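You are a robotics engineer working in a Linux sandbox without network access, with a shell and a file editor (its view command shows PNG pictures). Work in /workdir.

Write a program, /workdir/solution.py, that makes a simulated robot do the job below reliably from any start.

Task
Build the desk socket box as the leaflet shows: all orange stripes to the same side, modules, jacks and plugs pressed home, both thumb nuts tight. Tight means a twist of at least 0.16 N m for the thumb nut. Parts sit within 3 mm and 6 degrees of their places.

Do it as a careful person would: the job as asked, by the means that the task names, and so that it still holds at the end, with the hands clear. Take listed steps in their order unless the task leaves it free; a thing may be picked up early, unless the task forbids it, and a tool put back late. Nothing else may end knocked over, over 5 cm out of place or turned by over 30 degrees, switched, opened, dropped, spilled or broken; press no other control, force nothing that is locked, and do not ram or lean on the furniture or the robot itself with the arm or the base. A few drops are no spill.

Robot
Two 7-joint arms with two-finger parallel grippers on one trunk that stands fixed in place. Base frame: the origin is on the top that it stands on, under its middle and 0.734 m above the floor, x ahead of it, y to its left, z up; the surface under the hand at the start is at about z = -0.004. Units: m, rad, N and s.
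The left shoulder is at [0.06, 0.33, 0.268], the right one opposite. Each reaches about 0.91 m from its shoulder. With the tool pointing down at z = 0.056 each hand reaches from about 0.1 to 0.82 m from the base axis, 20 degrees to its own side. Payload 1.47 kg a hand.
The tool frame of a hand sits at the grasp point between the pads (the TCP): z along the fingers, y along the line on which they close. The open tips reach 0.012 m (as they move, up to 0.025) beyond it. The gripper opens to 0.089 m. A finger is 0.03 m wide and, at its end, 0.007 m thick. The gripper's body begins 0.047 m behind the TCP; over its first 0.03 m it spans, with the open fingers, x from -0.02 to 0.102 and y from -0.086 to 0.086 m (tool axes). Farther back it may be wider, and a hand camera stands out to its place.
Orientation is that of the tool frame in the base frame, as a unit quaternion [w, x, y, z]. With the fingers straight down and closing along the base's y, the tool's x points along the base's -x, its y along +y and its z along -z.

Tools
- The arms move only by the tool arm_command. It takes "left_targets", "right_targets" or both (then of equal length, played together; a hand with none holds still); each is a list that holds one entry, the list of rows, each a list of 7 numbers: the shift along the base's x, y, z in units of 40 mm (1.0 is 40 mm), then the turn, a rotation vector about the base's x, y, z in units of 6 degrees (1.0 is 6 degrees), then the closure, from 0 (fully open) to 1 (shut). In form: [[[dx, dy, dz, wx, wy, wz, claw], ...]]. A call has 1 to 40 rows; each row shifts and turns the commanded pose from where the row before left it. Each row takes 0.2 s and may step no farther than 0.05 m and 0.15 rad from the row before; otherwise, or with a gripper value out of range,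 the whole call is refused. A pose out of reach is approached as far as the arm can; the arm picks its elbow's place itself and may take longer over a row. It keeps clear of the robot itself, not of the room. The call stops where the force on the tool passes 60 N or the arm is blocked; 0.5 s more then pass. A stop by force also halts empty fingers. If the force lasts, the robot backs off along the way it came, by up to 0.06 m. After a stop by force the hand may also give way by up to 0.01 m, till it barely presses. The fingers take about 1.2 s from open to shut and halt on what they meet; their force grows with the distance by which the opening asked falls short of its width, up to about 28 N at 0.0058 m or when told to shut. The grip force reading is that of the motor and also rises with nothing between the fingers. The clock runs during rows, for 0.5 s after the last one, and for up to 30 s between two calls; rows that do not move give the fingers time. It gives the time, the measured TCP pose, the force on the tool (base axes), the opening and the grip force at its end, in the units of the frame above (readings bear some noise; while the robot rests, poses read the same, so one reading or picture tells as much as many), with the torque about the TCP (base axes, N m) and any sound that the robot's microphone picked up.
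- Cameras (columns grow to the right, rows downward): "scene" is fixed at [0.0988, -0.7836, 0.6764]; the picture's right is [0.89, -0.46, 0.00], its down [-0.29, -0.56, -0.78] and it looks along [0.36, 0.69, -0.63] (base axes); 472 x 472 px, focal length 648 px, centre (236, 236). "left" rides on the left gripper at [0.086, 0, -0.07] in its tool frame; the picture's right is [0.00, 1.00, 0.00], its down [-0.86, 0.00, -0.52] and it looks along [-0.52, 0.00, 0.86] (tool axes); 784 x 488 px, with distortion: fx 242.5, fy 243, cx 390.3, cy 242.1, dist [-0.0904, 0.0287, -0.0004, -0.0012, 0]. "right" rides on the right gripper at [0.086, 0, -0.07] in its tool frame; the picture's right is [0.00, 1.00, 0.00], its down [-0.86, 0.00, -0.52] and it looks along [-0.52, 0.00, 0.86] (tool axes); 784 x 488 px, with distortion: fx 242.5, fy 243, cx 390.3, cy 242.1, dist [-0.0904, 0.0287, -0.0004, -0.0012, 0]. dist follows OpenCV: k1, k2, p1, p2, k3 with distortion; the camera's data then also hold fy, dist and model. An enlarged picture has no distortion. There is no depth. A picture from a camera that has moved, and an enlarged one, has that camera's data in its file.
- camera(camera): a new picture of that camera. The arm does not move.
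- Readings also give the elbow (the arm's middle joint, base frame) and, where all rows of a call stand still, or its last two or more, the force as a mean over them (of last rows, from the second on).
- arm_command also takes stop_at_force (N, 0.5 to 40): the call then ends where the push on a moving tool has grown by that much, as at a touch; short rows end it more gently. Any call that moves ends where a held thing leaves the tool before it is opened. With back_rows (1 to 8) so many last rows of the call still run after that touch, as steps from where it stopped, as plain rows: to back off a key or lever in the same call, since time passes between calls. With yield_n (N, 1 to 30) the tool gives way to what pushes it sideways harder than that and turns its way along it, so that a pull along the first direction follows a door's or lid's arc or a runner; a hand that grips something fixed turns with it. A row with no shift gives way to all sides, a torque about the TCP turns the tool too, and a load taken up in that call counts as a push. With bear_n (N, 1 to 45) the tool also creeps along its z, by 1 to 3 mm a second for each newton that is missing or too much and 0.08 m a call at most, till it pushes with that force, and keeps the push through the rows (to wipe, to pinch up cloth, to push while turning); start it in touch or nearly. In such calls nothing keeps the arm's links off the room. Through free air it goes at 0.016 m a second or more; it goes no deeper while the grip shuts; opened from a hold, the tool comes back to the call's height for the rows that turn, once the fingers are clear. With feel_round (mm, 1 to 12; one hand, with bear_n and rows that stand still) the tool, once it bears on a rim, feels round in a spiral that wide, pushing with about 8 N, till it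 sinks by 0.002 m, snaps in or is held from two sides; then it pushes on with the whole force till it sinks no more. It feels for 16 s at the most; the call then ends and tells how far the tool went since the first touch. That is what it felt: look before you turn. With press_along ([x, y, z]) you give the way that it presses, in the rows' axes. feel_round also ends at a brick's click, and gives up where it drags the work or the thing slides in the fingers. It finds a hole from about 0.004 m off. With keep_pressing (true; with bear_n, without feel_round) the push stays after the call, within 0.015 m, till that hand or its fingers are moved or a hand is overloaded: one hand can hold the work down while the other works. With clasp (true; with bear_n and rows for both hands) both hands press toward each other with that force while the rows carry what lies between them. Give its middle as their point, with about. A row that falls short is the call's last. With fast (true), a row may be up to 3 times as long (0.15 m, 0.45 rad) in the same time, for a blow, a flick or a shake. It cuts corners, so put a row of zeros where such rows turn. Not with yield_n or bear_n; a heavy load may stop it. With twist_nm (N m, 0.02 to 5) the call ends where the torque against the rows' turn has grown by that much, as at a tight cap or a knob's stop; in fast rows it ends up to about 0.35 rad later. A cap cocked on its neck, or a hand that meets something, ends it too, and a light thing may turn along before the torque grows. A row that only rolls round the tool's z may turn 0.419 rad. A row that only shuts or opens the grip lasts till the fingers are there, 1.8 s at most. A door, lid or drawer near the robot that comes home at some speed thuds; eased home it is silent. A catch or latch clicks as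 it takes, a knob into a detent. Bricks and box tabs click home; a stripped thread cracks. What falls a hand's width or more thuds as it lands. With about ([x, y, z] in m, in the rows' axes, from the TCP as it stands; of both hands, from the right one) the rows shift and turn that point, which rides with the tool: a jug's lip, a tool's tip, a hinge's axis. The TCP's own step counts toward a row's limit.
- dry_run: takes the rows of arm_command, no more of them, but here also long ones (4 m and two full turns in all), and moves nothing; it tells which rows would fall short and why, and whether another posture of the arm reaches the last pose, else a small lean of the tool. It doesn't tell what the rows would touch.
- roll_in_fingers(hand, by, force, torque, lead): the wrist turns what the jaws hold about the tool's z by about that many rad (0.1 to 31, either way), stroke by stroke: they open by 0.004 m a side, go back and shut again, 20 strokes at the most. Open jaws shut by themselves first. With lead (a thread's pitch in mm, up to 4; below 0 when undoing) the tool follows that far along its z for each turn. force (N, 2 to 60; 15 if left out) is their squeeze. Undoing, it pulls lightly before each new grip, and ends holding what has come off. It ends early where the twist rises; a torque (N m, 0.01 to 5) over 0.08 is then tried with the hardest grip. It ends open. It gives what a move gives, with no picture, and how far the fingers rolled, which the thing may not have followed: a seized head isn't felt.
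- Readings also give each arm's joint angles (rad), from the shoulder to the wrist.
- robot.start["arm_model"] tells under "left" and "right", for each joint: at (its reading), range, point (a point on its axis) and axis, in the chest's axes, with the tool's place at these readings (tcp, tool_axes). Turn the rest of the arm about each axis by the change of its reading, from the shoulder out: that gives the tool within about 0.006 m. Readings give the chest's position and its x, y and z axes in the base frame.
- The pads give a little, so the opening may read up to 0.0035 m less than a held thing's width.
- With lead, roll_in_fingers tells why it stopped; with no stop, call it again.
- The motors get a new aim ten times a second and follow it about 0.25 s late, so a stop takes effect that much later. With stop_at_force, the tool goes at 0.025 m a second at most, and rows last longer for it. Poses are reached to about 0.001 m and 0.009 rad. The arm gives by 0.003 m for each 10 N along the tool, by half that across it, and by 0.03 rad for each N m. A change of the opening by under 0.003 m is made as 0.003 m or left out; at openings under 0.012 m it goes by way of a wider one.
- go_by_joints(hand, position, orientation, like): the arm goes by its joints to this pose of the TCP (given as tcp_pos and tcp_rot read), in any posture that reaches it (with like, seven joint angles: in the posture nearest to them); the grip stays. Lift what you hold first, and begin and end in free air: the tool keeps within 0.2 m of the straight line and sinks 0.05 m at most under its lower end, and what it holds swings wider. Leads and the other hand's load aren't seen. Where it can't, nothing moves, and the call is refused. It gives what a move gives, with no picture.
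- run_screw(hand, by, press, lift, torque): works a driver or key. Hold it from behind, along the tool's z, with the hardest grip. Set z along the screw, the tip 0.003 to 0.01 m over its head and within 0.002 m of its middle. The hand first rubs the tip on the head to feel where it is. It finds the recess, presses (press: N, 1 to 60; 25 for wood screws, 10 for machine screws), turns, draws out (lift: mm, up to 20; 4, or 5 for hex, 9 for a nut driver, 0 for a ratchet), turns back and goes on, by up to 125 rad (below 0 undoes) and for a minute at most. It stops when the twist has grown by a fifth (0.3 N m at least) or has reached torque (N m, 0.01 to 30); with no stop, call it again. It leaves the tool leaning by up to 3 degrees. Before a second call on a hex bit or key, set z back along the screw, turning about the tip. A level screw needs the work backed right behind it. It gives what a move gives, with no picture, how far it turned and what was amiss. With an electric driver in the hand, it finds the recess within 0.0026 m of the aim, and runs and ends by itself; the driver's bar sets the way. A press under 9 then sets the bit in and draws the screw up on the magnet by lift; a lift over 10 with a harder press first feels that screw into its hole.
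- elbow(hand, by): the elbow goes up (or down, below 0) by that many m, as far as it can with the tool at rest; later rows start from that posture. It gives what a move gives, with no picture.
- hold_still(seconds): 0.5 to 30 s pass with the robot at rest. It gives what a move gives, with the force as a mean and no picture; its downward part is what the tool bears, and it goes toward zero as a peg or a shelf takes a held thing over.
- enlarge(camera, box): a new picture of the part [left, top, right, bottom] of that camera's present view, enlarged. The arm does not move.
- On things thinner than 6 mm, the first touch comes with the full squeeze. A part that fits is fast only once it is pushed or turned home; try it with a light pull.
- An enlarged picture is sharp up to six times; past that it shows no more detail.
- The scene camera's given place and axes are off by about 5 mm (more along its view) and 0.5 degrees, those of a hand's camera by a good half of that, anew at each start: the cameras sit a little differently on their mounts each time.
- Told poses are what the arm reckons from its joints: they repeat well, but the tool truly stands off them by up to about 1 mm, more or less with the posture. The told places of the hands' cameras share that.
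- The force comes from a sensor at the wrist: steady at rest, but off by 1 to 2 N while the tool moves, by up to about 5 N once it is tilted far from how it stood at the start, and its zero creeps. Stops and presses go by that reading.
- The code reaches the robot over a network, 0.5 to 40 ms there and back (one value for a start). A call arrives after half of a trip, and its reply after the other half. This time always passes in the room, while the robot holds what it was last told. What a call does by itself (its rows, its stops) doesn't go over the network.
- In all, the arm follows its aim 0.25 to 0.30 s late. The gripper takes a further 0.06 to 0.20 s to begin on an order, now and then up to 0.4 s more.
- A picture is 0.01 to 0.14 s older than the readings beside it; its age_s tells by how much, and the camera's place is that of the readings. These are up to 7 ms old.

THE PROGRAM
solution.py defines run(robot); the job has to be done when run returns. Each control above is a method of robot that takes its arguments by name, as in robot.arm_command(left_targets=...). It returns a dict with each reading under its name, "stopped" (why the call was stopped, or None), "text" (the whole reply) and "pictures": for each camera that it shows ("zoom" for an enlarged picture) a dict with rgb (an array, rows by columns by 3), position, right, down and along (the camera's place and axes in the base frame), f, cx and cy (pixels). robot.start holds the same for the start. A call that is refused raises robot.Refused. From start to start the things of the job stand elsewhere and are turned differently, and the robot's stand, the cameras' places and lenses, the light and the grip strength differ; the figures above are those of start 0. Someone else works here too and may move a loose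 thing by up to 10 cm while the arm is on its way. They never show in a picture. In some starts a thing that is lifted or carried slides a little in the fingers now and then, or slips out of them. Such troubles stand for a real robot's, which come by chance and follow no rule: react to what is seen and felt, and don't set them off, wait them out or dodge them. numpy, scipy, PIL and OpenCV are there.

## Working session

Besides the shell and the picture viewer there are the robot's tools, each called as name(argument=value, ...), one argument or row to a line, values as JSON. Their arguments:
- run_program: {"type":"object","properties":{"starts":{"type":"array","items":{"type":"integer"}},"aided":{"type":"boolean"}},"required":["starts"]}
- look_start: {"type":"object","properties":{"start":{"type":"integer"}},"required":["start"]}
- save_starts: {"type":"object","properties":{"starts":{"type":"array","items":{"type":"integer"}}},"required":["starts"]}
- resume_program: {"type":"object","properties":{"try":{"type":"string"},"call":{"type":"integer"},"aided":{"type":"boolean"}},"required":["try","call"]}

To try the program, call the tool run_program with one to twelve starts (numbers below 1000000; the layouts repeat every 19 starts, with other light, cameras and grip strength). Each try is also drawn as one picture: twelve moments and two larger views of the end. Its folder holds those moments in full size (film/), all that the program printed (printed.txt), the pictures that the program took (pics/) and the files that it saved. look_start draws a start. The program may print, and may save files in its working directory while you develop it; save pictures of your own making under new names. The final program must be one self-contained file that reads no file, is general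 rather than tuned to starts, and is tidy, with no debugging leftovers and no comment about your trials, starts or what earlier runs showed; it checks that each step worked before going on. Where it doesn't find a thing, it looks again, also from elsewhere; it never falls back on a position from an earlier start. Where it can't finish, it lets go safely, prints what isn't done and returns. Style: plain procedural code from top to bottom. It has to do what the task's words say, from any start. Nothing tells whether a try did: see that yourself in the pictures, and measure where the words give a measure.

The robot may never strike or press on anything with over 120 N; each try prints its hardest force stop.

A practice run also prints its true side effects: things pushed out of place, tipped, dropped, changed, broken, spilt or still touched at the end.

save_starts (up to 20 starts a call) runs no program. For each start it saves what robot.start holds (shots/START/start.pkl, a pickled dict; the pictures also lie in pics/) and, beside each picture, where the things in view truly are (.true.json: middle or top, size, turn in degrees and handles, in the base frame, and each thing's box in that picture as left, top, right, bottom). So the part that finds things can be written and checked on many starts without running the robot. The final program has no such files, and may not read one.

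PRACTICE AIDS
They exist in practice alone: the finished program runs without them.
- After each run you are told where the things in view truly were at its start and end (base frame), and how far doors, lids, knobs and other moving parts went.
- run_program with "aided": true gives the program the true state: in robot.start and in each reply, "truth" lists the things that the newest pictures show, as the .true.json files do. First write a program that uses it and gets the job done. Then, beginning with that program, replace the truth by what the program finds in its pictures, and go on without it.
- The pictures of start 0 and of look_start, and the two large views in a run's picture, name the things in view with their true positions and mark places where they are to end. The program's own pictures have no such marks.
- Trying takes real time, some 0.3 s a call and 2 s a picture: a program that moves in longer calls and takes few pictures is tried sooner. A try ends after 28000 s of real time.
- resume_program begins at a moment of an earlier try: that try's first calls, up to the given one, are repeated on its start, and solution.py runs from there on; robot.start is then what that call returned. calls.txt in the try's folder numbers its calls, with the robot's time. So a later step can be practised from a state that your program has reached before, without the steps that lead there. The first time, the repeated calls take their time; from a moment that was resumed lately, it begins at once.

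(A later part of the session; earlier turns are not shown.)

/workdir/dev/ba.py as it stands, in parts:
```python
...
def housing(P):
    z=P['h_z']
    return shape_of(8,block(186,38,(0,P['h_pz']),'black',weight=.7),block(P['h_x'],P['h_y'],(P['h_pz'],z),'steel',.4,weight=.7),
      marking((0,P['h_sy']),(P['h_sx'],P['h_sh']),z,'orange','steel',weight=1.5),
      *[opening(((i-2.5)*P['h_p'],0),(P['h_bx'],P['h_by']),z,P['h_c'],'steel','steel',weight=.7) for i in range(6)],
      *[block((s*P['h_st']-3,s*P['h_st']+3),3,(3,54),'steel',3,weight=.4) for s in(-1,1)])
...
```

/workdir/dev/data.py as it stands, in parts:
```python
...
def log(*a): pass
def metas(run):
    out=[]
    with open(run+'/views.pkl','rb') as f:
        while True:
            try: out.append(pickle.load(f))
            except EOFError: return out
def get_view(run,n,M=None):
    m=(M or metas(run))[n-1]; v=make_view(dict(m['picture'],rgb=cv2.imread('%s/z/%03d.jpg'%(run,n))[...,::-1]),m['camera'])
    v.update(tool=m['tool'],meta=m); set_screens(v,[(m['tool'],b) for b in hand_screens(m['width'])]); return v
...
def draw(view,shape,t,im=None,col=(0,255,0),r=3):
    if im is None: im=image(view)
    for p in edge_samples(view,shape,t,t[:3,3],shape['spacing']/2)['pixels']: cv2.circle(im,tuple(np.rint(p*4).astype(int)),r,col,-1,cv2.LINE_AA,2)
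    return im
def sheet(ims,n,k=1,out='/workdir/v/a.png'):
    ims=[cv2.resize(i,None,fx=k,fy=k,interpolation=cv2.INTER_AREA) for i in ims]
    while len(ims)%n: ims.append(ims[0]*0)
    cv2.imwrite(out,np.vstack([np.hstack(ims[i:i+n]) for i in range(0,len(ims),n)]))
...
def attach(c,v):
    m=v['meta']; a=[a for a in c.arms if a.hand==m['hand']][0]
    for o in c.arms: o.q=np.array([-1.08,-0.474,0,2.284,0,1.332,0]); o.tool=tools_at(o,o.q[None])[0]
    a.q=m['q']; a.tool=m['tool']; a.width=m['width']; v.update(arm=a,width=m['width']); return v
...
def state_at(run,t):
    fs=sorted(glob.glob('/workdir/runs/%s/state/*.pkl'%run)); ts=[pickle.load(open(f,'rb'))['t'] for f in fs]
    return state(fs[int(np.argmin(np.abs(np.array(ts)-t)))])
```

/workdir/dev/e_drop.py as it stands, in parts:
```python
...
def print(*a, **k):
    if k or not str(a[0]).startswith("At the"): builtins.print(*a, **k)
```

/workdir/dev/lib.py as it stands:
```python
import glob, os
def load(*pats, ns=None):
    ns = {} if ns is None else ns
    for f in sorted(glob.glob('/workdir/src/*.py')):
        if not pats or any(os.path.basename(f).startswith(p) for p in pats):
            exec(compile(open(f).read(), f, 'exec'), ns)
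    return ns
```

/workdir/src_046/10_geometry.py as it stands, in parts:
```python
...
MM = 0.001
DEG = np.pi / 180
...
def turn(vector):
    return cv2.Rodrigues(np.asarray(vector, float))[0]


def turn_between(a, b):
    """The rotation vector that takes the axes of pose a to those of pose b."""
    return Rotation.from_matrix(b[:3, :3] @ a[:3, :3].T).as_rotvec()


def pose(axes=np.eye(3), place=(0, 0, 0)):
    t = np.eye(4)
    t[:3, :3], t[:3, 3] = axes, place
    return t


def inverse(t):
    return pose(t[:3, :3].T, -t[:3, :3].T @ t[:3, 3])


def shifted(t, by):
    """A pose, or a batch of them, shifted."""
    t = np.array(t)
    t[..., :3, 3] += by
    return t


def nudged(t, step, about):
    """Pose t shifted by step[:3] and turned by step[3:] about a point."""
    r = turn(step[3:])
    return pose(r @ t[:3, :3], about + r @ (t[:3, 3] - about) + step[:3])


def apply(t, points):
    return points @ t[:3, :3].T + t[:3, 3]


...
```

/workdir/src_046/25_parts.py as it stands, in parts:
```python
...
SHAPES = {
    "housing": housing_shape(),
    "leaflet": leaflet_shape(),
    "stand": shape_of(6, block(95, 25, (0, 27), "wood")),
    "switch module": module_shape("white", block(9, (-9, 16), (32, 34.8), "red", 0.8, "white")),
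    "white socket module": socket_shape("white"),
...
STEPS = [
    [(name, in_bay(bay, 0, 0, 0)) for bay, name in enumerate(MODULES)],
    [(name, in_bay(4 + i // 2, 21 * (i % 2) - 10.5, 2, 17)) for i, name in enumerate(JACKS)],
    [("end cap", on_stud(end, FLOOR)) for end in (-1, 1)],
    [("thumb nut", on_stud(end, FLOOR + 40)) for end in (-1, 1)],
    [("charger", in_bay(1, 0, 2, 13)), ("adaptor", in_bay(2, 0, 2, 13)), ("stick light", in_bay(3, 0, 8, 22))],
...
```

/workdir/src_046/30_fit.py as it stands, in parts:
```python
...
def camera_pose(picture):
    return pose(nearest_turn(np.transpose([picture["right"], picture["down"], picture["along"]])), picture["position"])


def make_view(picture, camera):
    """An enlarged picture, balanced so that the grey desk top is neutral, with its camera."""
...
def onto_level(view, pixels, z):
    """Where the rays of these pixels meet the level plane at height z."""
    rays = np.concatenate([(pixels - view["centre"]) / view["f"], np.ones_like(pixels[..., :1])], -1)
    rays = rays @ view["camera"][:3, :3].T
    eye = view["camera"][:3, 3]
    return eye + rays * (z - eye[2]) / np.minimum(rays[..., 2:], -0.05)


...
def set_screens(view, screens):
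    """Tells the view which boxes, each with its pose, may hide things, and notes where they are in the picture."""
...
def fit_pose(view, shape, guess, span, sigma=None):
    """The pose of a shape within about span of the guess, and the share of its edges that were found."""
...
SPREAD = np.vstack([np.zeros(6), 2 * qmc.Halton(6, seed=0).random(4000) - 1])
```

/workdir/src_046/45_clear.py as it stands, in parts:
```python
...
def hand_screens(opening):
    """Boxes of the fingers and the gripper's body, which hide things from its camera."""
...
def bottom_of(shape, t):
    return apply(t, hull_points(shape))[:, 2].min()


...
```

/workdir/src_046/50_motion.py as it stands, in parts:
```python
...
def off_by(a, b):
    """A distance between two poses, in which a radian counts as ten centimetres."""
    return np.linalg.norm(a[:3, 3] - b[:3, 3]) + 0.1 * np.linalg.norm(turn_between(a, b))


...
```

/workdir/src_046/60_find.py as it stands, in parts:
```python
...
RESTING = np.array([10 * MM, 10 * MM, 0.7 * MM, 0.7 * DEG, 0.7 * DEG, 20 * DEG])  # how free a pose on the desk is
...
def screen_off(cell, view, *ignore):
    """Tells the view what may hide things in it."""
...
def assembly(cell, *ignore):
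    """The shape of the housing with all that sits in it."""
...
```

View /workdir/v/a.png

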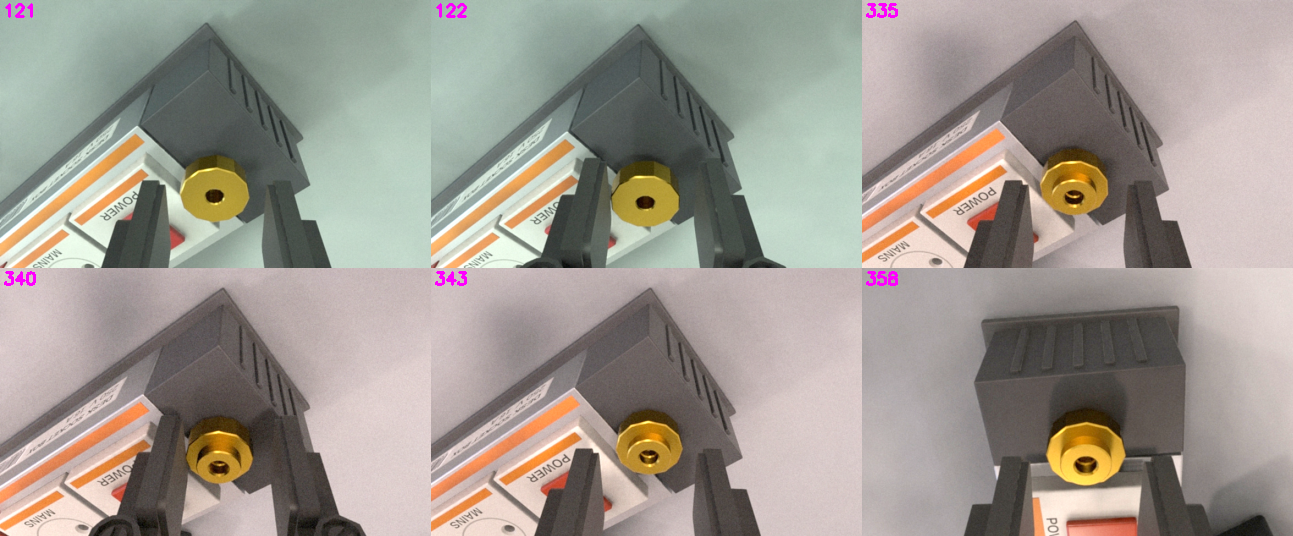

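```bash
cd /workdir; cat > dev/n2.py <<'EOF'
exec(open('/workdir/dev/data.py').read())
import json
run='/workdir/runs/043_start92'; c=state_at('043_start92',945.6); v=attach(c,get_view(run,122))
seat=STEPS[3][0][1]; middle=seat[:3,3]*(1,1,0)+Z*.05
screen_off(c,v,c.housing); shape=dict(assembly(c),middle=middle,spacing=2.5*MM)
im=draw(v,shape,c.housing.pose,r=2); draw(v,SHAPES['thumb nut'],c.housing.pose@seat@pose(place=Z*4*MM),im,(0,0,255),2)
span, sigma = (5 * MM, 5 * MM, 0.7 * MM, 0, 0, 1.5 * DEG), (4 * MM, 4 * MM, 0.4 * MM, 0, 0, 1 * DEG)
def optima(v,shape,g):
    seen=[]
    for step in SPREAD[:25]*(0.006,0.006,0,0,0,2*DEG):
        t,s=fit_pose(v,shape,nudged(g,step,apply(g,middle)),span,sigma)
        if s>0.45 and all(off_by(t@seat,o@seat)>0.7*MM for o in seen):
            seen.append(t); home=t@seat
            n,ns=max((fit_pose(v,SHAPES['thumb nut'],home@pose(turn(Z*y*DEG),Z*h*MM),(1*MM,1*MM,3*MM,0,0,6*DEG),(.2*MM,.2*MM,.01,0,0,.3)) for y in (0,10,20) for h in (1,5)),key=lambda f:f[1])
            print(round(s,3),(apply(t,middle)-apply(g,middle))/MM,round(turn_between(g,t)[2]/DEG,2),'nut',round(ns,2),(inverse(home)@n)[:3,3]/MM)
    return seen
optima(v,shape,shifted(c.housing.pose,Z*(c.desk-c.housing.pose[2,3])))
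def pv(run,n):
    p=json.load(open(f'{run}/pics/{n}_zoom.json')); p['rgb']=cv2.imread(f'{run}/pics/{n}_zoom.png')[...,::-1]
    return make_view(p,camera_pose(p))
v2=pv('/workdir/runs/048_start136',670); desk=-0.006; top=onto_level(v2,np.array([(245/.6,209/.6)]),desk+0.059)[0]
g=pose(turn(Z*-103*DEG)); g[:3,3]=top-apply(g,seat[:3,3]+Z*.014)
v2['screens']=[]; tool=v2['camera']@inverse(v['camera'])@v['tool']; set_screens(v2,[(tool,b) for b in hand_screens(0.031)])
print('136'); seen=optima(v2,shape,g)
sheet([im,draw(v2,shape,seen[0],r=2)],2,0.9)
EOF
python3 dev/n2.py
```

```text
0.668 [-1.014  1.562  0.406] 0.06 nut 0.77 [ 0.318 -0.072  4.24 ]
0.6 [ 1.36  -7.16   0.234] 0.06 nut 0.21 [ 0.038 -0.086  4.518]
136
0.675 [ 0.709 -0.568 -0.621] -0.41 nut 0.82 [ 0.08   0.206 -0.132]
0.662 [ 0.433 -0.5   -0.573] -0.15 nut 0.84 [0.153 0.15  0.099]
```

View /workdir/v/a.png

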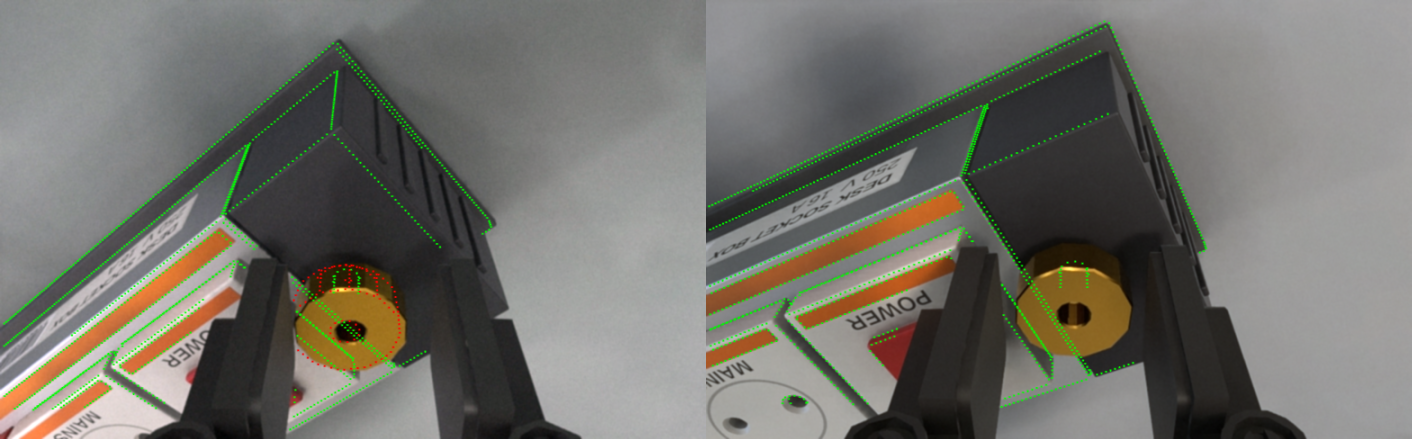

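```bash
cd /workdir; dev/T 047_start123 1195 1250 170 all | grep -iE "nut" | head -12; echo; dev/T 047_start123 2690 2736 170 | head -20; echo; for f in runs/0{37,42,43,44,45,46,47}_start*/log.txt; do n=$(grep -c "thumb nut slipped" $f); [ $n -gt 0 ] && echo "$f $n: $(grep -E "thumb nut slipped|inspect thumb nut|plan thumb nut" $f | awk '{if($2=="SETBACK") printf "SLIP "; else if($2=="plan") printf "plan(%s,%s) ",$5,$7; else printf "insp %.2f ",$8}')"; done | cut -c1-260
```

```text
1195.2 check thumb nut 0.84
1195.2 check thumb nut 0.76
1199.1 plan thumb nut 2.87 direct 2.87 here 1.43 there 1.43
1212.6 check thumb nut 0.87
1212.6 inspect thumb nut -> thumb nut 0.94 0.94 0.94 [-0.01 0.09 0.23] [-0.20 0.21 -0.14] {p124}
1220.5 gripped thumb nut 24.8 of 24.2 off [-0.06 -0.16 0.31] [0.17 0.21 0.09] [0. 0.3 0.2] 27.4
1222.1 SETBACK the thumb nut slipped out of the fingers
1234.8 search ['thumb nut'] [0.38 -0.165 0.008]
1247.0 blob yellow [468. 232.] thumb nut 0.88

2692.9 >> stopped in row 14 TOUCH
2692.9 inserted [1.56 0.62 41.13] [-1. 0.7 1.]
2694.4 >> stopped in row 5 TOUCH
2694.4 pushed [1.48 0.62 41.08] [-0.5 0.1 0.8]
2700.6 >> the right tool went since the first touch: [-0.00, -0.00, -0.03] | stopped in row 3: it sank and bears again, or is held from two sides
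2700.6 felt [2.61 -3.07 1.20] [-0.5 0.1 0.5]
2706.6 ===== thumb nut
2706.6 plan thumb nut 3.43 direct 3.43 here 1.57 there 1.69
2715.5 inspect thumb nut -> thumb nut 0.76 0.76 0.76 [0.11 -1.61 -5.24] [-0.22 -0.44 5.79] {p303,304}
2725.4 gripped thumb nut 24.8 of 24.2 off [-0.25 0.18 1.88] [0.18 0.11 0.23] [-0.7 -0.2 3.5] 27.2
2727.0 load thumb nut 0.68 [0.03 -0.02 0.04] [0.00 -0.02 0.00] or 0.67 [-0.06 -0.04 0.13] -0.17 {p305}
2735.4 SETBACK DROPPED thumb nut

runs/037_start65/log.txt 2: plan(3.2866,3.2866) insp 0.76 SLIP plan(9.0291,inf) insp 0.78 plan(3.2866,3.2866) insp 0.89 SLIP plan(7.6094,inf) insp 0.89 plan(3.2866,3.2866) insp 0.92 plan(3.9045,3.9045) insp 0.89 
runs/043_start91/log.txt 1: plan(3.2866,3.2866) insp 0.90 plan(3.2866,3.2866) insp 0.88 SLIP plan(3.4031,3.4031) insp 0.94 
runs/045_start103/log.txt 1: plan(3.2866,3.2866) insp 0.90 plan(9.6766,inf) plan(11.1744,inf) plan(11.2823,inf) insp 0.91 SLIP plan(11.6045,inf) insp 0.67 plan(4.8747,4.8747) insp 0.81 
runs/046_start115/log.txt 2: plan(3.2866,3.2866) insp 0.92 plan(8.2318,inf) insp 0.88 SLIP plan(4.05,4.05) insp 0.94 SLIP plan(4.05,4.05) insp 0.97 
runs/047_start123/log.txt 4: plan(2.8706,2.8706) insp 0.95 SLIP plan(3.4326,3.4326) insp 0.77 plan(3.8097,3.8097) insp 0.62 plan(8.5118,inf) insp 0.88 plan(3.2866,3.2866) insp 0.94 plan(7.9995,inf) insp 0.97 plan(3.2866,3.2866) insp 0.90 plan(8.6415,8.6415) in
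```

```bash
cd /workdir; sed -n 60,244p src/60_find.py
```

```text
    """The share of a shape's near side that is in the picture and unhidden, and how well its paints agree there."""
    skin = shape["skin"]
    points = apply(t, skin["points"])
    weight = skin["areas"] * facing(view, points, skin["normals"] @ t[:3, :3].T)
    weight *= ~hidden(points, view["camera"][:3, 3], t, shape["boxes"], -0.4 * MM)
    seen = weight * visible_points(view, shape, t, points)
    if not seen.any():
        return 0.0, 0.0
    area = np.bincount(skin["paints"], seen)
    agreed = np.bincount(skin["paints"], seen * likeness(view, skin["paints"], project(view, points)))
    return seen.sum() / weight.sum(), (agreed / np.sqrt(area + 1e-12)).sum() / np.sqrt(area).sum()


def rated_fit(view, shape, guess, span, trust=0.0):
    """A shape's fitted pose and its rating from 0 to 1, by its edges and, the less it is trusted to be there, its paints."""
    t, share = fit_pose(view, shape, guess, span, np.maximum(RESTING, span))
    sight, agreement = in_sight(view, shape, t)
    return share * (trust + (1 - trust) * agreement) * min(1, sight / 0.7), t


def patches_of(view, paint):
    """The outlines of the patches of a paint, by a loose and by a strict measure."""
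    masks = [(view["like"][list(PAINT).index(paint)] > least).astype(np.uint8) for least in (0.45, 0.95)]
    return [contour for mask in masks
            for contour in cv2.findContours(cv2.morphologyEx(mask, cv2.MORPH_CLOSE, np.ones((5, 5))), cv2.RETR_EXTERNAL, cv2.CHAIN_APPROX_SIMPLE)[0]]


def long_guesses(view, paint, z, reach, side):
    """Poses of a long thing whose edge at y = side, from -reach to reach, borders a patch of this paint; with that patch."""
    for contour in patches_of(view, paint):
        ring = onto_level(view, cv2.approxPolyDP(contour, 3, True)[:, 0].astype(float), z)
        for a, b in zip(ring, np.roll(ring, -1, 0)):
            if 0.08 < np.linalg.norm(b - a) < 2.2 * reach:
                along = unit(b - a)
                axes = np.column_stack([along, np.cross(Z, along), Z])
                on_line = (ring[np.abs((ring - a) @ axes[:, 1]) < 8 * MM] - a) @ along
                for end, s in ((a + on_line.min() * along, -1), (a + on_line.max() * along, 1)):
                    if unscreened(view, end + s * 0.015 * along[None])[0]:
                        yield pose(axes, end - axes @ (s * reach, side, 0)), contour


def covered(view, shape, t, contour):
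    """The share of a patch of the picture that a shape would cover."""
    patch = cv2.drawContours(np.zeros(view["size"][::-1], np.uint8), [contour], 0, 1, -1)
    pixels = np.argwhere(patch)[::1 + int(patch.sum()) // 500, ::-1].astype(float)
    return hidden(onto_level(view, pixels, t[2, 3] - 0.01), view["camera"][:3, 3], t, shape["boxes"], 3 * MM).mean()


def find_long(cell, view, thing):
    """Looks for the housing, the stand or the leaflet, which faces the robot from behind the work."""
    paint, height, reach, side, lean = dict(housing=("orange", DECK * MM, 0.145, -0.029, 0), stand=("wood", 0.027, 0.095, -0.025, 0),
                                            leaflet=("white", 0.002, 0.211, 0, LEAFLET_LEAN))[thing.name]
    screen_off(cell, view, thing)
    lift = 1 * MM if cell.housing.rating == 1 else 12 * MM
    span, sigma = (10 * MM, 10 * MM, lift, 0, 0, 2.5 * DEG), (0.02, 0.02, lift, 0.003, 0.003, 0.1)
    best, shape = (0.0, None), assembly(cell) if thing is cell.housing else thing.shape
    for guess, contour in long_guesses(view, paint, cell.desk + height, reach, side):
        guess = shifted(guess, -Z * height) @ pose(turn(-X * lean))
        if in_sight(view, shape, guess)[1] > 0.4 and (not lean or guess[1, 0] < -0.8 and guess[0, 3] > 0.38):
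            t, share = fit_pose(view, shape, guess, span, sigma)
            sight, agreement = in_sight(view, shape, t)
            rating = share * agreement * min(1, sight / 0.4) * (agreement if lean else covered(view, shape, t, contour))
            best = max(best, (rating, t), key=lambda found: found[0])
    log("  long", thing.name, best[0])  # dev
    if best[0] > max(0.4, thing.rating):
        thing.rating, thing.pose = best


def spots_of(cell, view, free, paint):
    """Places on the desk where the unexplained part of the picture shows a blob of this paint."""
    like = cv2.resize(view["like"][list(PAINT).index(paint)], free.shape[::-1], interpolation=cv2.INTER_AREA) * free
    middle = onto_level(view, view["size"][None] / 2, cell.desk)
    scale = view["f"] / 4 / apply(inverse(view["camera"]), middle)[0, 2]
    if paint in ("black", "white"):
        like -= cv2.morphologyEx(like, cv2.MORPH_OPEN, np.ones((2 * int(scale * 0.04) + 1,) * 2))
    blurred = cv2.GaussianBlur(like, (0, 0), scale * dict(black=7, white=7, orange=2).get(paint, 4) * MM)
    size = 2 * int(scale * 0.012) + 3
    rows, columns = np.nonzero((blurred == cv2.dilate(blurred, np.ones((size, size)))) & (blurred > 0.4))
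    order = np.argsort(-blurred[rows, columns])[:12]
    return 4.0 * np.column_stack([columns, rows])[order]


def rough_poses(view, shape, rests, pixel, ground):
    """The few poses near a pixel, resting at the height of the ground, in which a shape's paints fit the picture best."""
    skin, found = shape["sketch"], []
    spins = np.array([pose(turn(Z * yaw)) for yaw in np.arange(0, 360, 15) * DEG])
    span = 0.55 * (shape["hi"] - shape["lo"]).max()
    steps = grid((-span, -span, 0), (span, span, 0), span / 5.5)
    for rest in rests:
        height = apply(rest, shape["middle"])[2]
        spot = onto_level(view, pixel[None], ground + height)[0]
        poses = spins @ rest
        poses[:, :3, 3] = spot - poses[:, :3, :3] @ shape["middle"]
        points = spread_over(poses, skin["points"])
        weight = skin["areas"] * facing(view, points, np.einsum("nij,bj->nbi", poses[:, :3, :3], skin["normals"]))
        used = weight.any(0)
        moves = project(view, spot + steps) - project(view, spot)
        like = likeness(view, skin["paints"][used], project(view, points[:, used])[:, None] + moves[None, :, None])
        scores = np.einsum("nsb,nb->ns", like - 0.5, weight[:, used])
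        best, step = scores.max(1), scores.argmax(1)
        peaks = (best >= np.roll(best, 1)) & (best > np.roll(best, -1)) | (best == best.max())
        found += [(best[n], shifted(poses[n], steps[step[n]])) for n in np.nonzero(peaks & (best > 0.15 * weight.sum(1)))[0]]
    found.sort(key=lambda guess: -guess[0])
    return [t for score, t in found if score > 0.8 * found[0][0]][:4]


def centre_of(thing):
    return apply(thing.pose, thing.shape["middle"])


def settled(cell, shape, t):
    """Pose t, set squarely on the desk, or into the stand, if it is nearly so."""
    down = max((t[:3, :3] @ rest[2, :3] for rest in [pose(), *shape["rests"]]), key=lambda up: up[2])
    laid = nudged(t, np.r_[0, 0, 0, np.cross(down, Z)], apply(t, shape["middle"]))
    gap = bottom_of(shape, laid) - cell.desk - IN_STAND * (shape is SHAPES["stick light"] and t[2, 2] > 0.9)
    return shifted(laid, -Z * gap) if down[2] > np.cos(5 * DEG) and abs(gap) < 5 * MM else t


def odds(name, t):
    """How far a rating counts; less where the part wouldn't lie on its usual face."""
    return 1 if abs(t[2, :3] @ KINDS[name].lies) > 0.9 and t[2, 2] > -0.9 else 0.85


def spun(shape, t, quarters):
    """Pose t, turned by quarter turns about the shape's most upright axis."""
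    axis = t[:3, np.argmax(np.abs(t[2, :3]))]
    return nudged(t, np.r_[0, 0, 0, axis * quarters * np.pi / 2], apply(t, shape["boxes"][0].mean(0)))


def best_tumbled(cell, view, name, t, trust=0.0):
    """The best rating and pose of a kind of part that lies about where pose t is, on any face and turned any way."""
    shape, (x, y) = SHAPES[name], t[:2, np.argmin(np.abs(t[2, :3]))]
    pixel = project(view, apply(t, shape["middle"][None]))
    fits = []
    for yaw, rest in itertools.product(np.arctan2(y, x) + np.arange(0, 360, 30) * DEG, shape["rests"]):
        laid = pose(turn(Z * yaw), Z * cell.desk) @ rest
        middle = apply(laid, shape["middle"])
        guess = shifted(laid, onto_level(view, pixel, middle[2])[0] - middle)
        fits.append(rated_fit(view, shape, guess, (7 * MM, 7 * MM, 0, 0, 0, 15 * DEG), trust))
    return max(fits, key=lambda fit: fit[0])


def best_turned(view, names, t, trust=0.0):
    """The best rated of these kinds of part, at pose t or quarter turns from it: rating, name and pose."""
    best = 0.0, names[0], t
    for _ in range(2):
        start = best[2]
        for name, quarters in itertools.product(names, range(4)):
            rating, fitted = rated_fit(view, SHAPES[name], spun(SHAPES[name], start, quarters), (3 * MM, 3 * MM, 0, 0, 0, 4 * DEG), trust)
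            if rating > best[0] * 1.03:
                best = rating, name, fitted
        if off_by(best[2], start) < 0.05:
            break
    return best


def sunk(shape, t, boxes):
    """The share of a shape's bulk that lies inside the boxes."""
    bulk = np.vstack([grid(*box, 1.5 * shape["spacing"]) for box in shape["boxes"]])
    return (room_at(apply(t, bulk), boxes) < -2.5 * MM).mean()


def identify(cell, view, pixel, paint):
    """What lies on the desk at a pixel of this paint: rating, name and pose."""
    best, taken = (0.0, None, None), obstacles(cell)
    names = [name for name, kind in KINDS.items() if paint in kind.paints]
    for weight in (1, 0.85):
        for name in names:
            shape = SHAPES[name]
            for guess in rough_poses(view, shape, [t for t in shape["rests"] if odds(name, t) == weight], pixel, cell.desk):
                if sunk(shape, guess, taken) < 0.3:
                    rating, t = rated_fit(view, shape, guess, (5 * MM, 5 * MM, 0, 0, 0, 10 * DEG))
                    best = max(best, (rating * weight * (sunk(shape, t, taken) < 0.1), name, t), key=lambda guess: guess[0])
        if best[0] > SURE + 0.1:
            break
    for name in {part.name for part in cell.parts if part.pose is None and part.setbacks and part.name in names}:
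        if 0 < best[0] < SURE + 0.1:
            rating, t = best_tumbled(cell, view, name, pose(place=apply(best[2], SHAPES[best[1]]["middle"]) - SHAPES[name]["middle"]), 0.35)
            best = max(best, (rating * (sunk(SHAPES[name], t, taken) < 0.1), name, t), key=lambda guess: guess[0])
    if best[0] > SURE - 0.15:
        rating, name, t = best_turned(view, best[1:2], best[2])
        best = max(best, (rating * odds(name, t), name, t), key=lambda guess: guess[0])
    return best
```

```bash
cd /workdir; cat > dev/n3.py <<'EOF'
exec(open('/workdir/dev/data.py').read())
import re
shape=SHAPES['thumb nut']; out=[]
for f in sorted(sum([glob.glob('/workdir/runs/%s_start*/log.txt'%r) for r in sys.argv[1:]],[])):
    run=os.path.dirname(f); M=None
    for l in open(f):
        if ' picture ' in l: pic=int(l[6:].split()[1])
        if 'housing [' in l: desk=float(re.findall(r'-?\d+\.?\d*',l.split('[')[1])[2])*MM
        if 'inspect thumb nut' in l:
            if not os.path.exists('%s/z/%03d.jpg'%(run,pic)): continue
            M=M or metas(run); v=get_view(run,pic,M); res=[]
            for rest in (shape['rests'][0],shape['rests'][-1]):
                fits=[]
                for yaw in (0,10,20):
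                    laid=pose(turn(Z*yaw*DEG),Z*desk)@rest; m=apply(laid,shape['middle'])
                    g=shifted(laid,onto_level(v,v['size'][None]/2,m[2])[0]-m); span=(7*MM,7*MM,0,0,0,15*DEG)
                    fits.append(fit_pose(v,shape,g,span,np.maximum(RESTING,span)))
                res.append(max(fits,key=lambda f:f[1]))
            out.append((run[14:],pic,float(l[6:].split()[6]),res[0][1],res[1][1],(bottom_of(shape,res[0][0])-desk)/MM,(bottom_of(shape,res[1][0])-desk)/MM))
pickle.dump(out,open('/workdir/v/n3.pkl','wb'))
d=np.array([o[3]-o[4] for o in out]); print(len(out),np.percentile(d,[0,5,10,15,20,25,50,75,100]))
for o in sorted(out,key=lambda o:o[3]-o[4])[:24]: print(o[:2],np.round(o[2:],2))
EOF
python3 dev/n3.py 037 042 043 044 045 046 047; grep -n "RESTING =" src/*.py
```

```text
215 [-0.36   0.058  0.128  0.52   0.558  0.587  0.644  0.678  0.762]
('047_start123', 304) [ 0.77  0.44  0.8  -0.21  0.29]
('047_start123', 583) [ 0.76  0.22  0.27 -0.37 -0.27]
('044_start100', 230) [ 0.24  0.24  0.29 -0.25 -0.25]
('047_start123', 478) [ 0.62  0.25  0.28 -0.02  0.19]
('044_start99', 201) [ 0.99  0.25  0.25  0.22 -0.37]
('047_start122', 284) [ 0.74  0.23  0.23 -0.13  0.07]
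('047_start123', 331) [0.62 0.35 0.35 0.26 0.25]
('044_start100', 234) [0.76 0.25 0.24 0.03 0.07]
('044_start102', 232) [ 0.79  0.21  0.17 -0.17 -0.08]
('047_start122', 331) [ 0.89  0.26  0.21 -0.08  0.03]
('047_start122', 257) [ 0.42  0.31  0.26 -0.19 -0.21]
('047_start130', 287) [ 0.89  0.39  0.33 -0.15 -0.33]
('044_start102', 236) [0.78 0.19 0.13 0.   0.11]
('045_start103', 287) [ 0.81  0.38  0.3  -0.   -0.05]
('044_start100', 238) [ 0.96  0.29  0.2   0.13 -0.07]
('044_start98', 170) [ 0.97  0.29  0.19  0.07 -0.3 ]
('047_start122', 289) [ 0.83  0.33  0.23  0.09 -0.26]
('044_start97', 194) [ 0.76  0.34  0.24 -0.03  0.13]
('045_start103', 282) [ 0.67  0.37  0.27 -0.06 -0.04]
('047_start123', 449) [ 0.72  0.37  0.26  0.39 -0.08]
('047_start130', 282) [ 0.72  0.43  0.31  0.15 -0.03]
('047_start123', 407) [ 0.97  0.32  0.19 -0.09 -0.01]
('045_start107', 520) [ 0.88  0.32  0.19 -0.25  0.04]
('044_start102', 241) [ 0.82  0.41  0.24  0.49 -0.43]
src/60_find.py:6:RESTING = np.array([10 * MM, 10 * MM, 0.7 * MM, 0.7 * DEG, 0.7 * DEG, 20 * DEG])  # how free a pose on the desk is
```

```bash
cd /workdir; cat src/70_plan.py; cat dev/e_run.py dev/e_drop.py
```

```text
# ---------------------------------------------------------------- choosing grasps

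SPARE = 0.012  # how much wider than a part the fingers come down on it
RELAY = 2.0  # the cost of putting a part down to take it anew


def grasps_across(part, closing, box):
    """Poses of the tool that close along an axis on a box of a part, each with its width, its flaws and its direction."""
    width, face = np.abs(closing) @ (box[1] - box[0]), box * (1 - np.abs(closing))
    cover, area = grid(*face, np.ptp(face, axis=0).max() / 16) - face.mean(0), np.prod(box[1] - box[0]) / width
    first, sideways = X if closing[2] else -Z, np.linspace(-10, 10, 9 if part.name == "thumb nut" else 5) * MM
    for angle in np.arange(0, 360, 5) * DEG:
        axes = turn(closing * angle) @ np.column_stack([np.cross(closing, first), closing, first])
        points = cover @ axes
        shifts, depths = (v.ravel() for v in np.meshgrid(sideways, points[:, 2].min() + np.r_[4:13:1.5, 14:30:3] * MM))
        held = (np.abs(points[:, 0] - shifts[:, None]) < 0.014) & (np.abs(points[:, 2] - depths[:, None] + 0.019) < 0.018)
        share = held / np.maximum(held.sum(1, keepdims=True), 1)
        middles = share @ points
        leverage = np.sqrt(np.maximum(share @ (points ** 2).sum(1) - (middles ** 2).sum(1), 1e-12))
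        aside = np.linalg.norm((middles @ axes.T + face.mean(0) - part.shape["middle"])[:, :2], axis=1)
        flaws = (3 * MM / leverage) ** 2 + 20e-6 / (held.mean(1) * area + 1e-9) + (aside / 0.012) ** 2 + (shifts / 0.025) ** 2 + (depths / 0.06) ** 2
        places = np.column_stack([shifts, 0 * shifts, depths - tip_of(width)]) @ axes.T + face.mean(0) + np.abs(closing) * box.mean(0)
        yield [(pose(axes, place), width, flaw) for place, flaw in zip(places, flaws) if flaw < 3 + 2 * (part.name == "thumb nut")]


def grasps_of(part):
    """Many poses of the tool on a part; those of a group differ only by a shift."""
    if part.kind.grasps is None:
        box = part.shape["boxes"][part.kind.grip]
        ways_to_close = [(X, box), (Y, box)]
        if part.name == "thumb nut":
            ways_to_close = [(Y, np.array([(-3.2, -12.1, 6), (3.2, 12.1, 14)]) * MM)]
        elif not part.kind.lies[2]:  # what lies on its side can be taken end to end as well
            half = np.r_[(7.3 * MM, 8.1 * MM) if part.name in JACKS else (4 * MM, 3 * MM), part.shape["hi"][2] / 2]
            ways_to_close.append((Z, box_at(Z * half, half)))
        groups = [group for closing, box in ways_to_close for sign in (-1, 1) for group in grasps_across(part, sign * closing, box)]
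        found = [(*grasp, i) for i, group in enumerate(groups) for grasp in group]
        part.kind.grasps = Record(**dict(zip(("poses", "widths", "flaws", "groups"), map(np.array, zip(*found)))))
    return part.kind.grasps


def some_of(grasps, chosen):
    return Record(**{key: values[chosen] for key, values in vars(grasps).items()})


def alike(part, t):
    """The poses in which a part looks the same as in t."""
    return np.array([t @ pose(turn(Z * 2 * np.pi * i / part.kind.turns)) for i in range(part.kind.turns)])


def heights(tools, widths):
    """How high the lowest point of the shut hand is at each pose."""
    lowest = np.zeros(len(tools))
    for width in np.unique(widths):
        middles, radii = hand_balls(width)
        same = widths == width
        lowest[same] = (tools[same, 2, :3] @ middles.T - radii - 2 * MM * (radii > 0.01)).min(1) + tools[same, 2, 3]
    return lowest - 2.2 * MM * np.abs(2 * tools[:, 2, 0] * tools[:, 2, 2])


def hold_costs(cell, part, poses, grasps, spare=SPARE, ease=8 * MM):
    """What it costs each arm to hold a part at each of some poses by each grasp; without end where it can't."""
    costs = np.full((len(poses), 2, len(grasps.poses)), np.inf)
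    upward = np.einsum("ni,gij->ngj", poses[:, 2, :3], grasps.poses[:, :3, :3])
    n, g = np.nonzero((upward[..., 2] < -0.05) & (np.abs(upward[..., 1]) < 0.6))
    height = heights(poses[n] @ grasps.poses[g], grasps.widths[g]) - cell.desk
    n, g, height = (v[height > 1.2 * MM] for v in (n, g, height))
    tools, gap = poses[n] @ grasps.poses[g], np.zeros(len(n))
    boxes = obstacles(cell, part)
    tall = [box for box in boxes if apply(box[0], box[1][1])[2] > 0.09]
    for width in np.unique(grasps.widths[g]):
        same = grasps.widths[g] == width
        checks = ((0, width, boxes), (0, width + spare, boxes), (0.04, width + spare, tall), (0.085, width + spare, tall))
        gap[same] = np.min([hand_gaps(shifted(tools[same], Z * rise), opening, some, ease) for rise, opening, some in checks], 0)
    n, g, height, tools, gap = (v[gap > 0] for v in (n, g, height, tools, gap))
    if len(n):
        _, first, group = np.unique(n * 10 ** 6 + grasps.groups[g], return_index=True, return_inverse=True)
        awkward = np.arccos(np.clip(-tools[:, 2, 2], -1, 1)) ** 2 + 3 * ramp(height, 2.5 * MM, 1.2 * MM) + 8 * ramp(np.abs(tools[:, 2, 1]), 0.2, 0.6)
        for side, arm in enumerate(cell.arms):
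            q, slack = joints_for(arm, tools[first])
            lifted, slack_lifted = joints_for(arm, shifted(tools[first], Z * 0.085), q)
            other = parked_solids(other_of(cell, arm))
            apart = np.min([arm_gaps(arm, q, boxes + other + [desk_top(cell, 0)]), arm_gaps(arm, lifted, tall + other),
                            *[hand_gaps(shifted(tools[first], Z * rise), WIDEST, other, 0.05) for rise in (0, 0.1)]], 0)
            room = np.minimum(gap * 8 * MM / ease, apart[group] - 5 * MM)
            costs[n, side, g] = strain(np.minimum(slack, slack_lifted)[group], room) + awkward + (1 - apart[group] / 0.05) + misgiving(arm, tools)
    return costs


def free_spots(cell, part, count, rests, favour):
    """Poses by chance in which a part could rest in the open, well within the desk, mostly on its favoured faces."""
    places = grid((0.13, -0.47, 0), (0.52, 0.37, 0), 0.015) + Z * (cell.desk + 0.01)
    size = np.linalg.norm(part.shape["hi"] - part.shape["lo"]) / 2
    room = room_at(places, obstacles(cell, part) + cell.reserved, size + 0.06) - size
    chance = np.clip(room - 0.012, 1e-6, None) ** 3
    likely = favour * np.array([1 + 6 * (abs(t[2, 2]) > 0.99) + 6 * (abs(t[2, :3] @ part.kind.lies) > 0.9) for t in rests])
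    picks = zip(cell.dice.choice(places, count, p=chance / chance.sum()), cell.dice.choice(len(rests), count, p=likely / likely.sum()))
    spots = []
    for place, i in picks:
        t = pose(turn(Z * cell.dice.uniform(0, 2 * np.pi))) @ rests[i]
        spots.append(shifted(t, (place - apply(t, part.shape["middle"])) * (1, 1, 0) + Z * cell.desk))
    return np.array(spots)


def from_above(tools):
    """Whether the fingers point downward and close about level."""
    return (tools[..., 2, 2] < -0.05) & (np.abs(tools[..., 2, 1]) < 0.3)


def seat_costs(cell, part, seats, grasps):
    """The costs of bringing a part to each of the seats; an upright hand, or else one with its camera on top, sees them best."""
    camera_side = grasps.poses[:, 2, 0]
    slant = np.where(camera_side > 0, 2.5, 12) * camera_side ** 2 + 1.5 * np.abs(camera_side)
    costs = hold_costs(cell, part, shifted(seats, Z * part.kind.proud), grasps, 6 * MM, 3 * MM)
    if part.name == "thumb nut":  # an upright hand turns it on through the next two of its like poses
        slant = np.where(np.abs(camera_side) < 1e-4, 0, np.inf)
        costs = np.max([np.roll(costs, i, 0) for i in range(3)], 0)
    return costs + slant + grasps.flaws


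def plan_relays(cell, part, grasps, here, there):
    """Spots to put a part down on the way, a choice of its grasps, and what it costs to go on by each spot and grasp.
    A part that lies on its face can only be laid on its side from a little over the desk."""
    lift = 0.02 * (part.pose[2, 2] < -0.9)
    resting = [t @ grasps.poses for t in part.shape["rests"]]
    clearance = np.array([np.where(from_above(tools), heights(tools, grasps.widths), -1) for tools in resting]) - 2 * MM
    ends = np.array([np.isfinite(costs).any((0, 1)) for costs in (here, there)])
    order = np.argsort(grasps.flaws + np.minimum(here.min((0, 1)), 9) + np.minimum(there.min((0, 1)), 9))
    marks = np.column_stack([grasps.groups, *(clearance > 0), *(clearance > -lift), *ends])
    few = order[np.unique(marks[order], axis=0, return_index=True)[1]]
    grasps, there = some_of(grasps, few), there[..., few]
    spots = free_spots(cell, part, 150, part.shape["rests"], 8 ** ((clearance > -lift) @ ends.T).sum(1))
    taking = laying = hold_costs(cell, part, spots, grasps)
    if lift:
        laying = np.minimum(taking, hold_costs(cell, part, shifted(spots, Z * lift), grasps) + RELAY)
    onward = there
    for _ in range(3):
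        from_spots = (taking + grasps.flaws + onward.min(0)).min((1, 2))
        onward = np.vstack([there, laying + RELAY + from_spots[:, None, None]])
    return spots, few, onward


def plan_move(cell, part, seats):
    """The next move of a part on its best way to one of the seats, at once or by a spot on the desk; without seats, its best grasp."""
    grasps, starts = grasps_of(part), alike(part, part.pose)
    here = hold_costs(cell, part, starts, grasps) + grasps.flaws
    goals, onward = (seats, seat_costs(cell, part, seats, grasps)) if len(seats) else (starts, here)
    direct, there = (here.min(0) + onward.min(0)).min(), onward.min()  # dev
    if len(seats) and (here.min(0) + onward.min(0)).min() > RELAY + onward.min() + 1.0:
        spots, few, onward = plan_relays(cell, part, grasps, here, onward)
        goals, grasps, here = np.vstack([seats, spots]), some_of(grasps, few), here[..., few]
    total = here.min(0) + onward.min(0)
    side, g = np.unravel_index(np.argmin(total), total.shape)
    log("plan", part.name, total[side, g], "direct", direct, "here", here.min(), "there", there)  # dev
    if np.isinf(total[side, g]):
        raise Setback("found no way to carry the %s" % part.name)
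    goal = np.argmin(onward[:, side, g])
    return Record(arm=cell.arms[side], start=starts[np.argmin(here[:, side, g])], grasp=grasps.poses[g], width=grasps.widths[g],
                  goal=goals[goal], seat=goal if goal < len(seats) else None)


def spot_for_load(cell, arm):
    """Where the held part is best put down as it sits in the fingers; if need be, aslant or from a little over the desk."""
    part, aslant = arm.held, pose(DOWN) @ arm.in_hand
    grasp = Record(poses=inverse(arm.in_hand)[None], widths=np.array([arm.width]), groups=np.zeros(1, int))
    for rests in (part.shape["rests"], [shifted(aslant, -Z * bottom_of(part.shape, aslant))]):
        spots = free_spots(cell, part, 600, rests, 0.01 + from_above(rests @ grasp.poses))
        costs = np.min([hold_costs(cell, part, shifted(spots, Z * lift), grasp)[:, cell.arms.index(arm), 0] + 600 * lift
                        for lift in (0, 5 * MM, 15 * MM)], 0)
        if np.isfinite(costs.min()):
            return spots[np.argmin(costs + 2 * np.linalg.norm(spots[:, :3, 3] - arm.tool[:3, 3], axis=1))]
    raise Setback("found no place to put the %s down" % part.name)


real_new_cell = new_cell
def new_cell(robot):
    if isinstance(robot, Record): return real_new_cell(robot)
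    other = resumed(robot)
    if other:
        for p in other.parts:
            if p.seated and not DEV.get("has_home"): p.home = p.name != "red jack"
        if not DEV.get("has_home") and other.parts[12].pose is not None and other.parts[12].pose[2, 3] > 0.03:
            p = other.parts[12]; p.seated = p.home = True; p.seat = STEPS[3][0][1]
        for p in other.parts:
            if p.seated: p.seat[:3, 3] = min([s[:3, 3] for st in STEPS for _, s in st], key=lambda v: np.linalg.norm(v - p.seat[:3, 3]))
        return other
    return real_new_cell(Counted(robot))


def dev_end(cell):
    try:
        free_hands(cell)
        arm = go_and_look(cell, apply(cell.housing.pose, Z * 0.05), 0.3)
        view_of(cell, arm, apply(cell.housing.pose, corners((-0.19, -0.04, 0), (0.0, 0.04, 0.1))))
        view_of(cell, arm, apply(cell.housing.pose, corners((0.0, -0.04, 0), (0.19, 0.04, 0.08))))
    except Exception: log(traceback.format_exc())


real_run = run
def run(robot):
    try: real_run(robot)
    except Exception: log(traceback.format_exc()); print("CRASH")
    log("END cpu %.0f" % time.process_time())
real_new_cell = new_cell
def new_cell(robot):
    if isinstance(robot, Record): return real_new_cell(robot)
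    other = resumed(robot)
    if other:
        for p in other.parts:
            if p.seated and not DEV.get("has_home"): p.home = p.name != "red jack"
        if not DEV.get("has_home") and other.parts[12].pose is not None and other.parts[12].pose[2, 3] > 0.03:
            p = other.parts[12]; p.seated = p.home = True; p.seat = STEPS[3][0][1]
        for p in other.parts:
            if p.seated: p.seat[:3, 3] = min([s[:3, 3] for st in STEPS for _, s in st], key=lambda v: np.linalg.norm(v - p.seat[:3, 3]))
        return other
    return real_new_cell(Counted(robot))


def dev_end(cell):
    try:
        free_hands(cell)
        arm = go_and_look(cell, apply(cell.housing.pose, Z * 0.05), 0.3)
        view_of(cell, arm, apply(cell.housing.pose, corners((-0.19, -0.04, 0), (0.0, 0.04, 0.1))))
        view_of(cell, arm, apply(cell.housing.pose, corners((0.0, -0.04, 0), (0.19, 0.04, 0.08))))
    except Exception: log(traceback.format_exc())


real_run = run
def run(robot):
    try: real_run(robot)
    except Exception: log(traceback.format_exc()); print("CRASH")
    log("END cpu %.0f" % time.process_time())
real_line_up = line_up
DROP = dict(dice=None, done=set())
def line_up(cell, arm, seat, trust):
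    part = arm.held
    if DROP["dice"] is None: DROP["dice"] = np.random.default_rng(int(abs(cell.desk) * 1e7))
    d = DROP["dice"]
    if id(part) not in DROP["done"]:
        DROP["done"].add(id(part))
        if d.random() < 0.45:
            target = over_seat(cell, arm, seat, part.kind.entry + 0.014)
            reach(cell, arm, target)
            glide(cell, arm, nudged(target, np.r_[d.uniform(-7, 7, 2) * MM, d.uniform(0, 25) * MM, d.uniform(-6, 6, 3) * DEG], target[:3, 3]))
            arm.held, part.last_seen = None, arm.tool[:3, 3] * (1, 1, 0)
            set_opening(cell, arm, min(arm.width + 8 * MM, WIDEST)); rise(cell, arm, 0.03); set_opening(cell, arm, 0)
            raise Setback("DROPPED %s" % part.name)
    return real_line_up(cell, arm, seat, trust)
import builtins
def print(*a, **k):
    if k or not str(a[0]).startswith("At the"): builtins.print(*a, **k)
```

```bash
cd /workdir; cat runs/048_start132/printed.txt | cut -c1-200; awk 'NF>4' runs/048_start132/calls.txt | head -5; grep -H "passed its limit" runs/0{37,42,43,44,45,46,47}_start*/log.txt | sed 's/.*runs.\(.*\).log.txt: *\([0-9.]*\).*limit at \([0-9]*\) N.*/\3 \1 \2/' | sort -n | tail -8; cat src/50_motion.py | sed -n 1,75p
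```

```text
At the phone module: the phone module slipped out of the fingers
At the phone module: the phone module needs another grasp
At the adaptor: the left arm didn't arrive: stopped in row 6 (left hand): the force on the tool changed by as much as was asked; the commanded pose now lies on the row's line, as far along as the tool
The socket box is built.
60 045_start104 2556.8
60 046_start112 1441.9
60 046_start113 1574.9
60 046_start117 1509.6
60 047_start126 2125.1
60 047_start126 2125.1
62 046_start116 1381.1
82 037_start64 750.4
# ---------------------------------------------------------------- moving

DOWN = np.diag([-1.0, 1.0, -1.0])
BERTH = 0.016  # how far a travelling arm keeps off things
CLUTTER = 0.055  # how high a thing may stand that has been moved unseen


class Setback(Exception):
    """A step didn't go as planned."""


def note(cell, reply):
    """Takes over the readings of a reply, and what was heard; a pop, as of a part coming out, voids the snaps before it."""
    for arm in cell.arms:
        read = {key[len(arm.hand) + 1:]: np.array(value) for key, value in reply.items() if key.startswith(arm.hand + "_")}
        arm.tool = pose(Rotation.from_quat(np.roll(read["tcp_rot"], -1)).as_matrix(), read["tcp_pos"])
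        arm.q, arm.force, arm.moment, arm.width = read["joint angles"], read["force"], read["moment"], float(read["gripper_width"])
    sounds = "".join(text for text in reply["text"].splitlines() if text.startswith("heard"))
    cell.heard = (cell.heard + sounds).split("pop")[-1]
    log(reply)  # dev
    for arm in cell.arms:
        if arm.held and arm.width < arm.grip_width - 6 * MM:
            part, arm.held = arm.held, None
            part.last_seen = arm.tool[:3, 3] * (1, 1, 0)
            raise Setback("the %s slipped out of the fingers" % part.name)
    return reply


def rows_through(start, poses, opening, stride, swing=0.145):
    """Rows for straight lines through the poses, in steps of at most a stride and a swing."""
    rows = []
    for a, b in zip([start, *poses], poses):
        shift, spin = b[:3, 3] - a[:3, 3], turn_between(a, b)
        count = int(max(np.linalg.norm(shift) / stride, np.linalg.norm(spin) / swing)) + 1
        rows += [[*(shift / count / 0.04), *(spin / count / (6 * DEG)), claw_for(opening)]] * count
    return [[float(v) for v in row] for row in rows]


def claw_for(opening):
    return float(np.clip(1 - opening / WIDEST, 0, 1))


def command(cell, arm, rows, **options):
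    for first in range(0, len(rows), 40):
        reply = note(cell, cell.robot.arm_command(**{arm.hand + "_targets": [rows[first:first + 40]]}, **options))
        if reply["stopped"]:
            break
    return reply


def stay(cell, arm, count, **options):
    return command(cell, arm, [[0.0] * 6 + [claw_for(arm.opening)]] * count, **options)


def nudge(cell, arm, shift, stride, **options):
    """Shifts the commanded pose, wherever a load has pushed the tool."""
    return command(cell, arm, rows_through(pose(), [pose(place=shift)], arm.opening, stride), **options)


def set_opening(cell, arm, opening):
    if abs(opening - arm.opening) > 1e-4:
        arm.opening = opening
        stay(cell, arm, 1)


def glide(cell, arm, *poses, stride=0.045, **options):
    return command(cell, arm, rows_through(arm.tool, poses, arm.opening, stride), **options)


def off_by(a, b):
    """A distance between two poses, in which a radian counts as ten centimetres."""
    return np.linalg.norm(a[:3, 3] - b[:3, 3]) + 0.1 * np.linalg.norm(turn_between(a, b))


def line(a, b, count):
```

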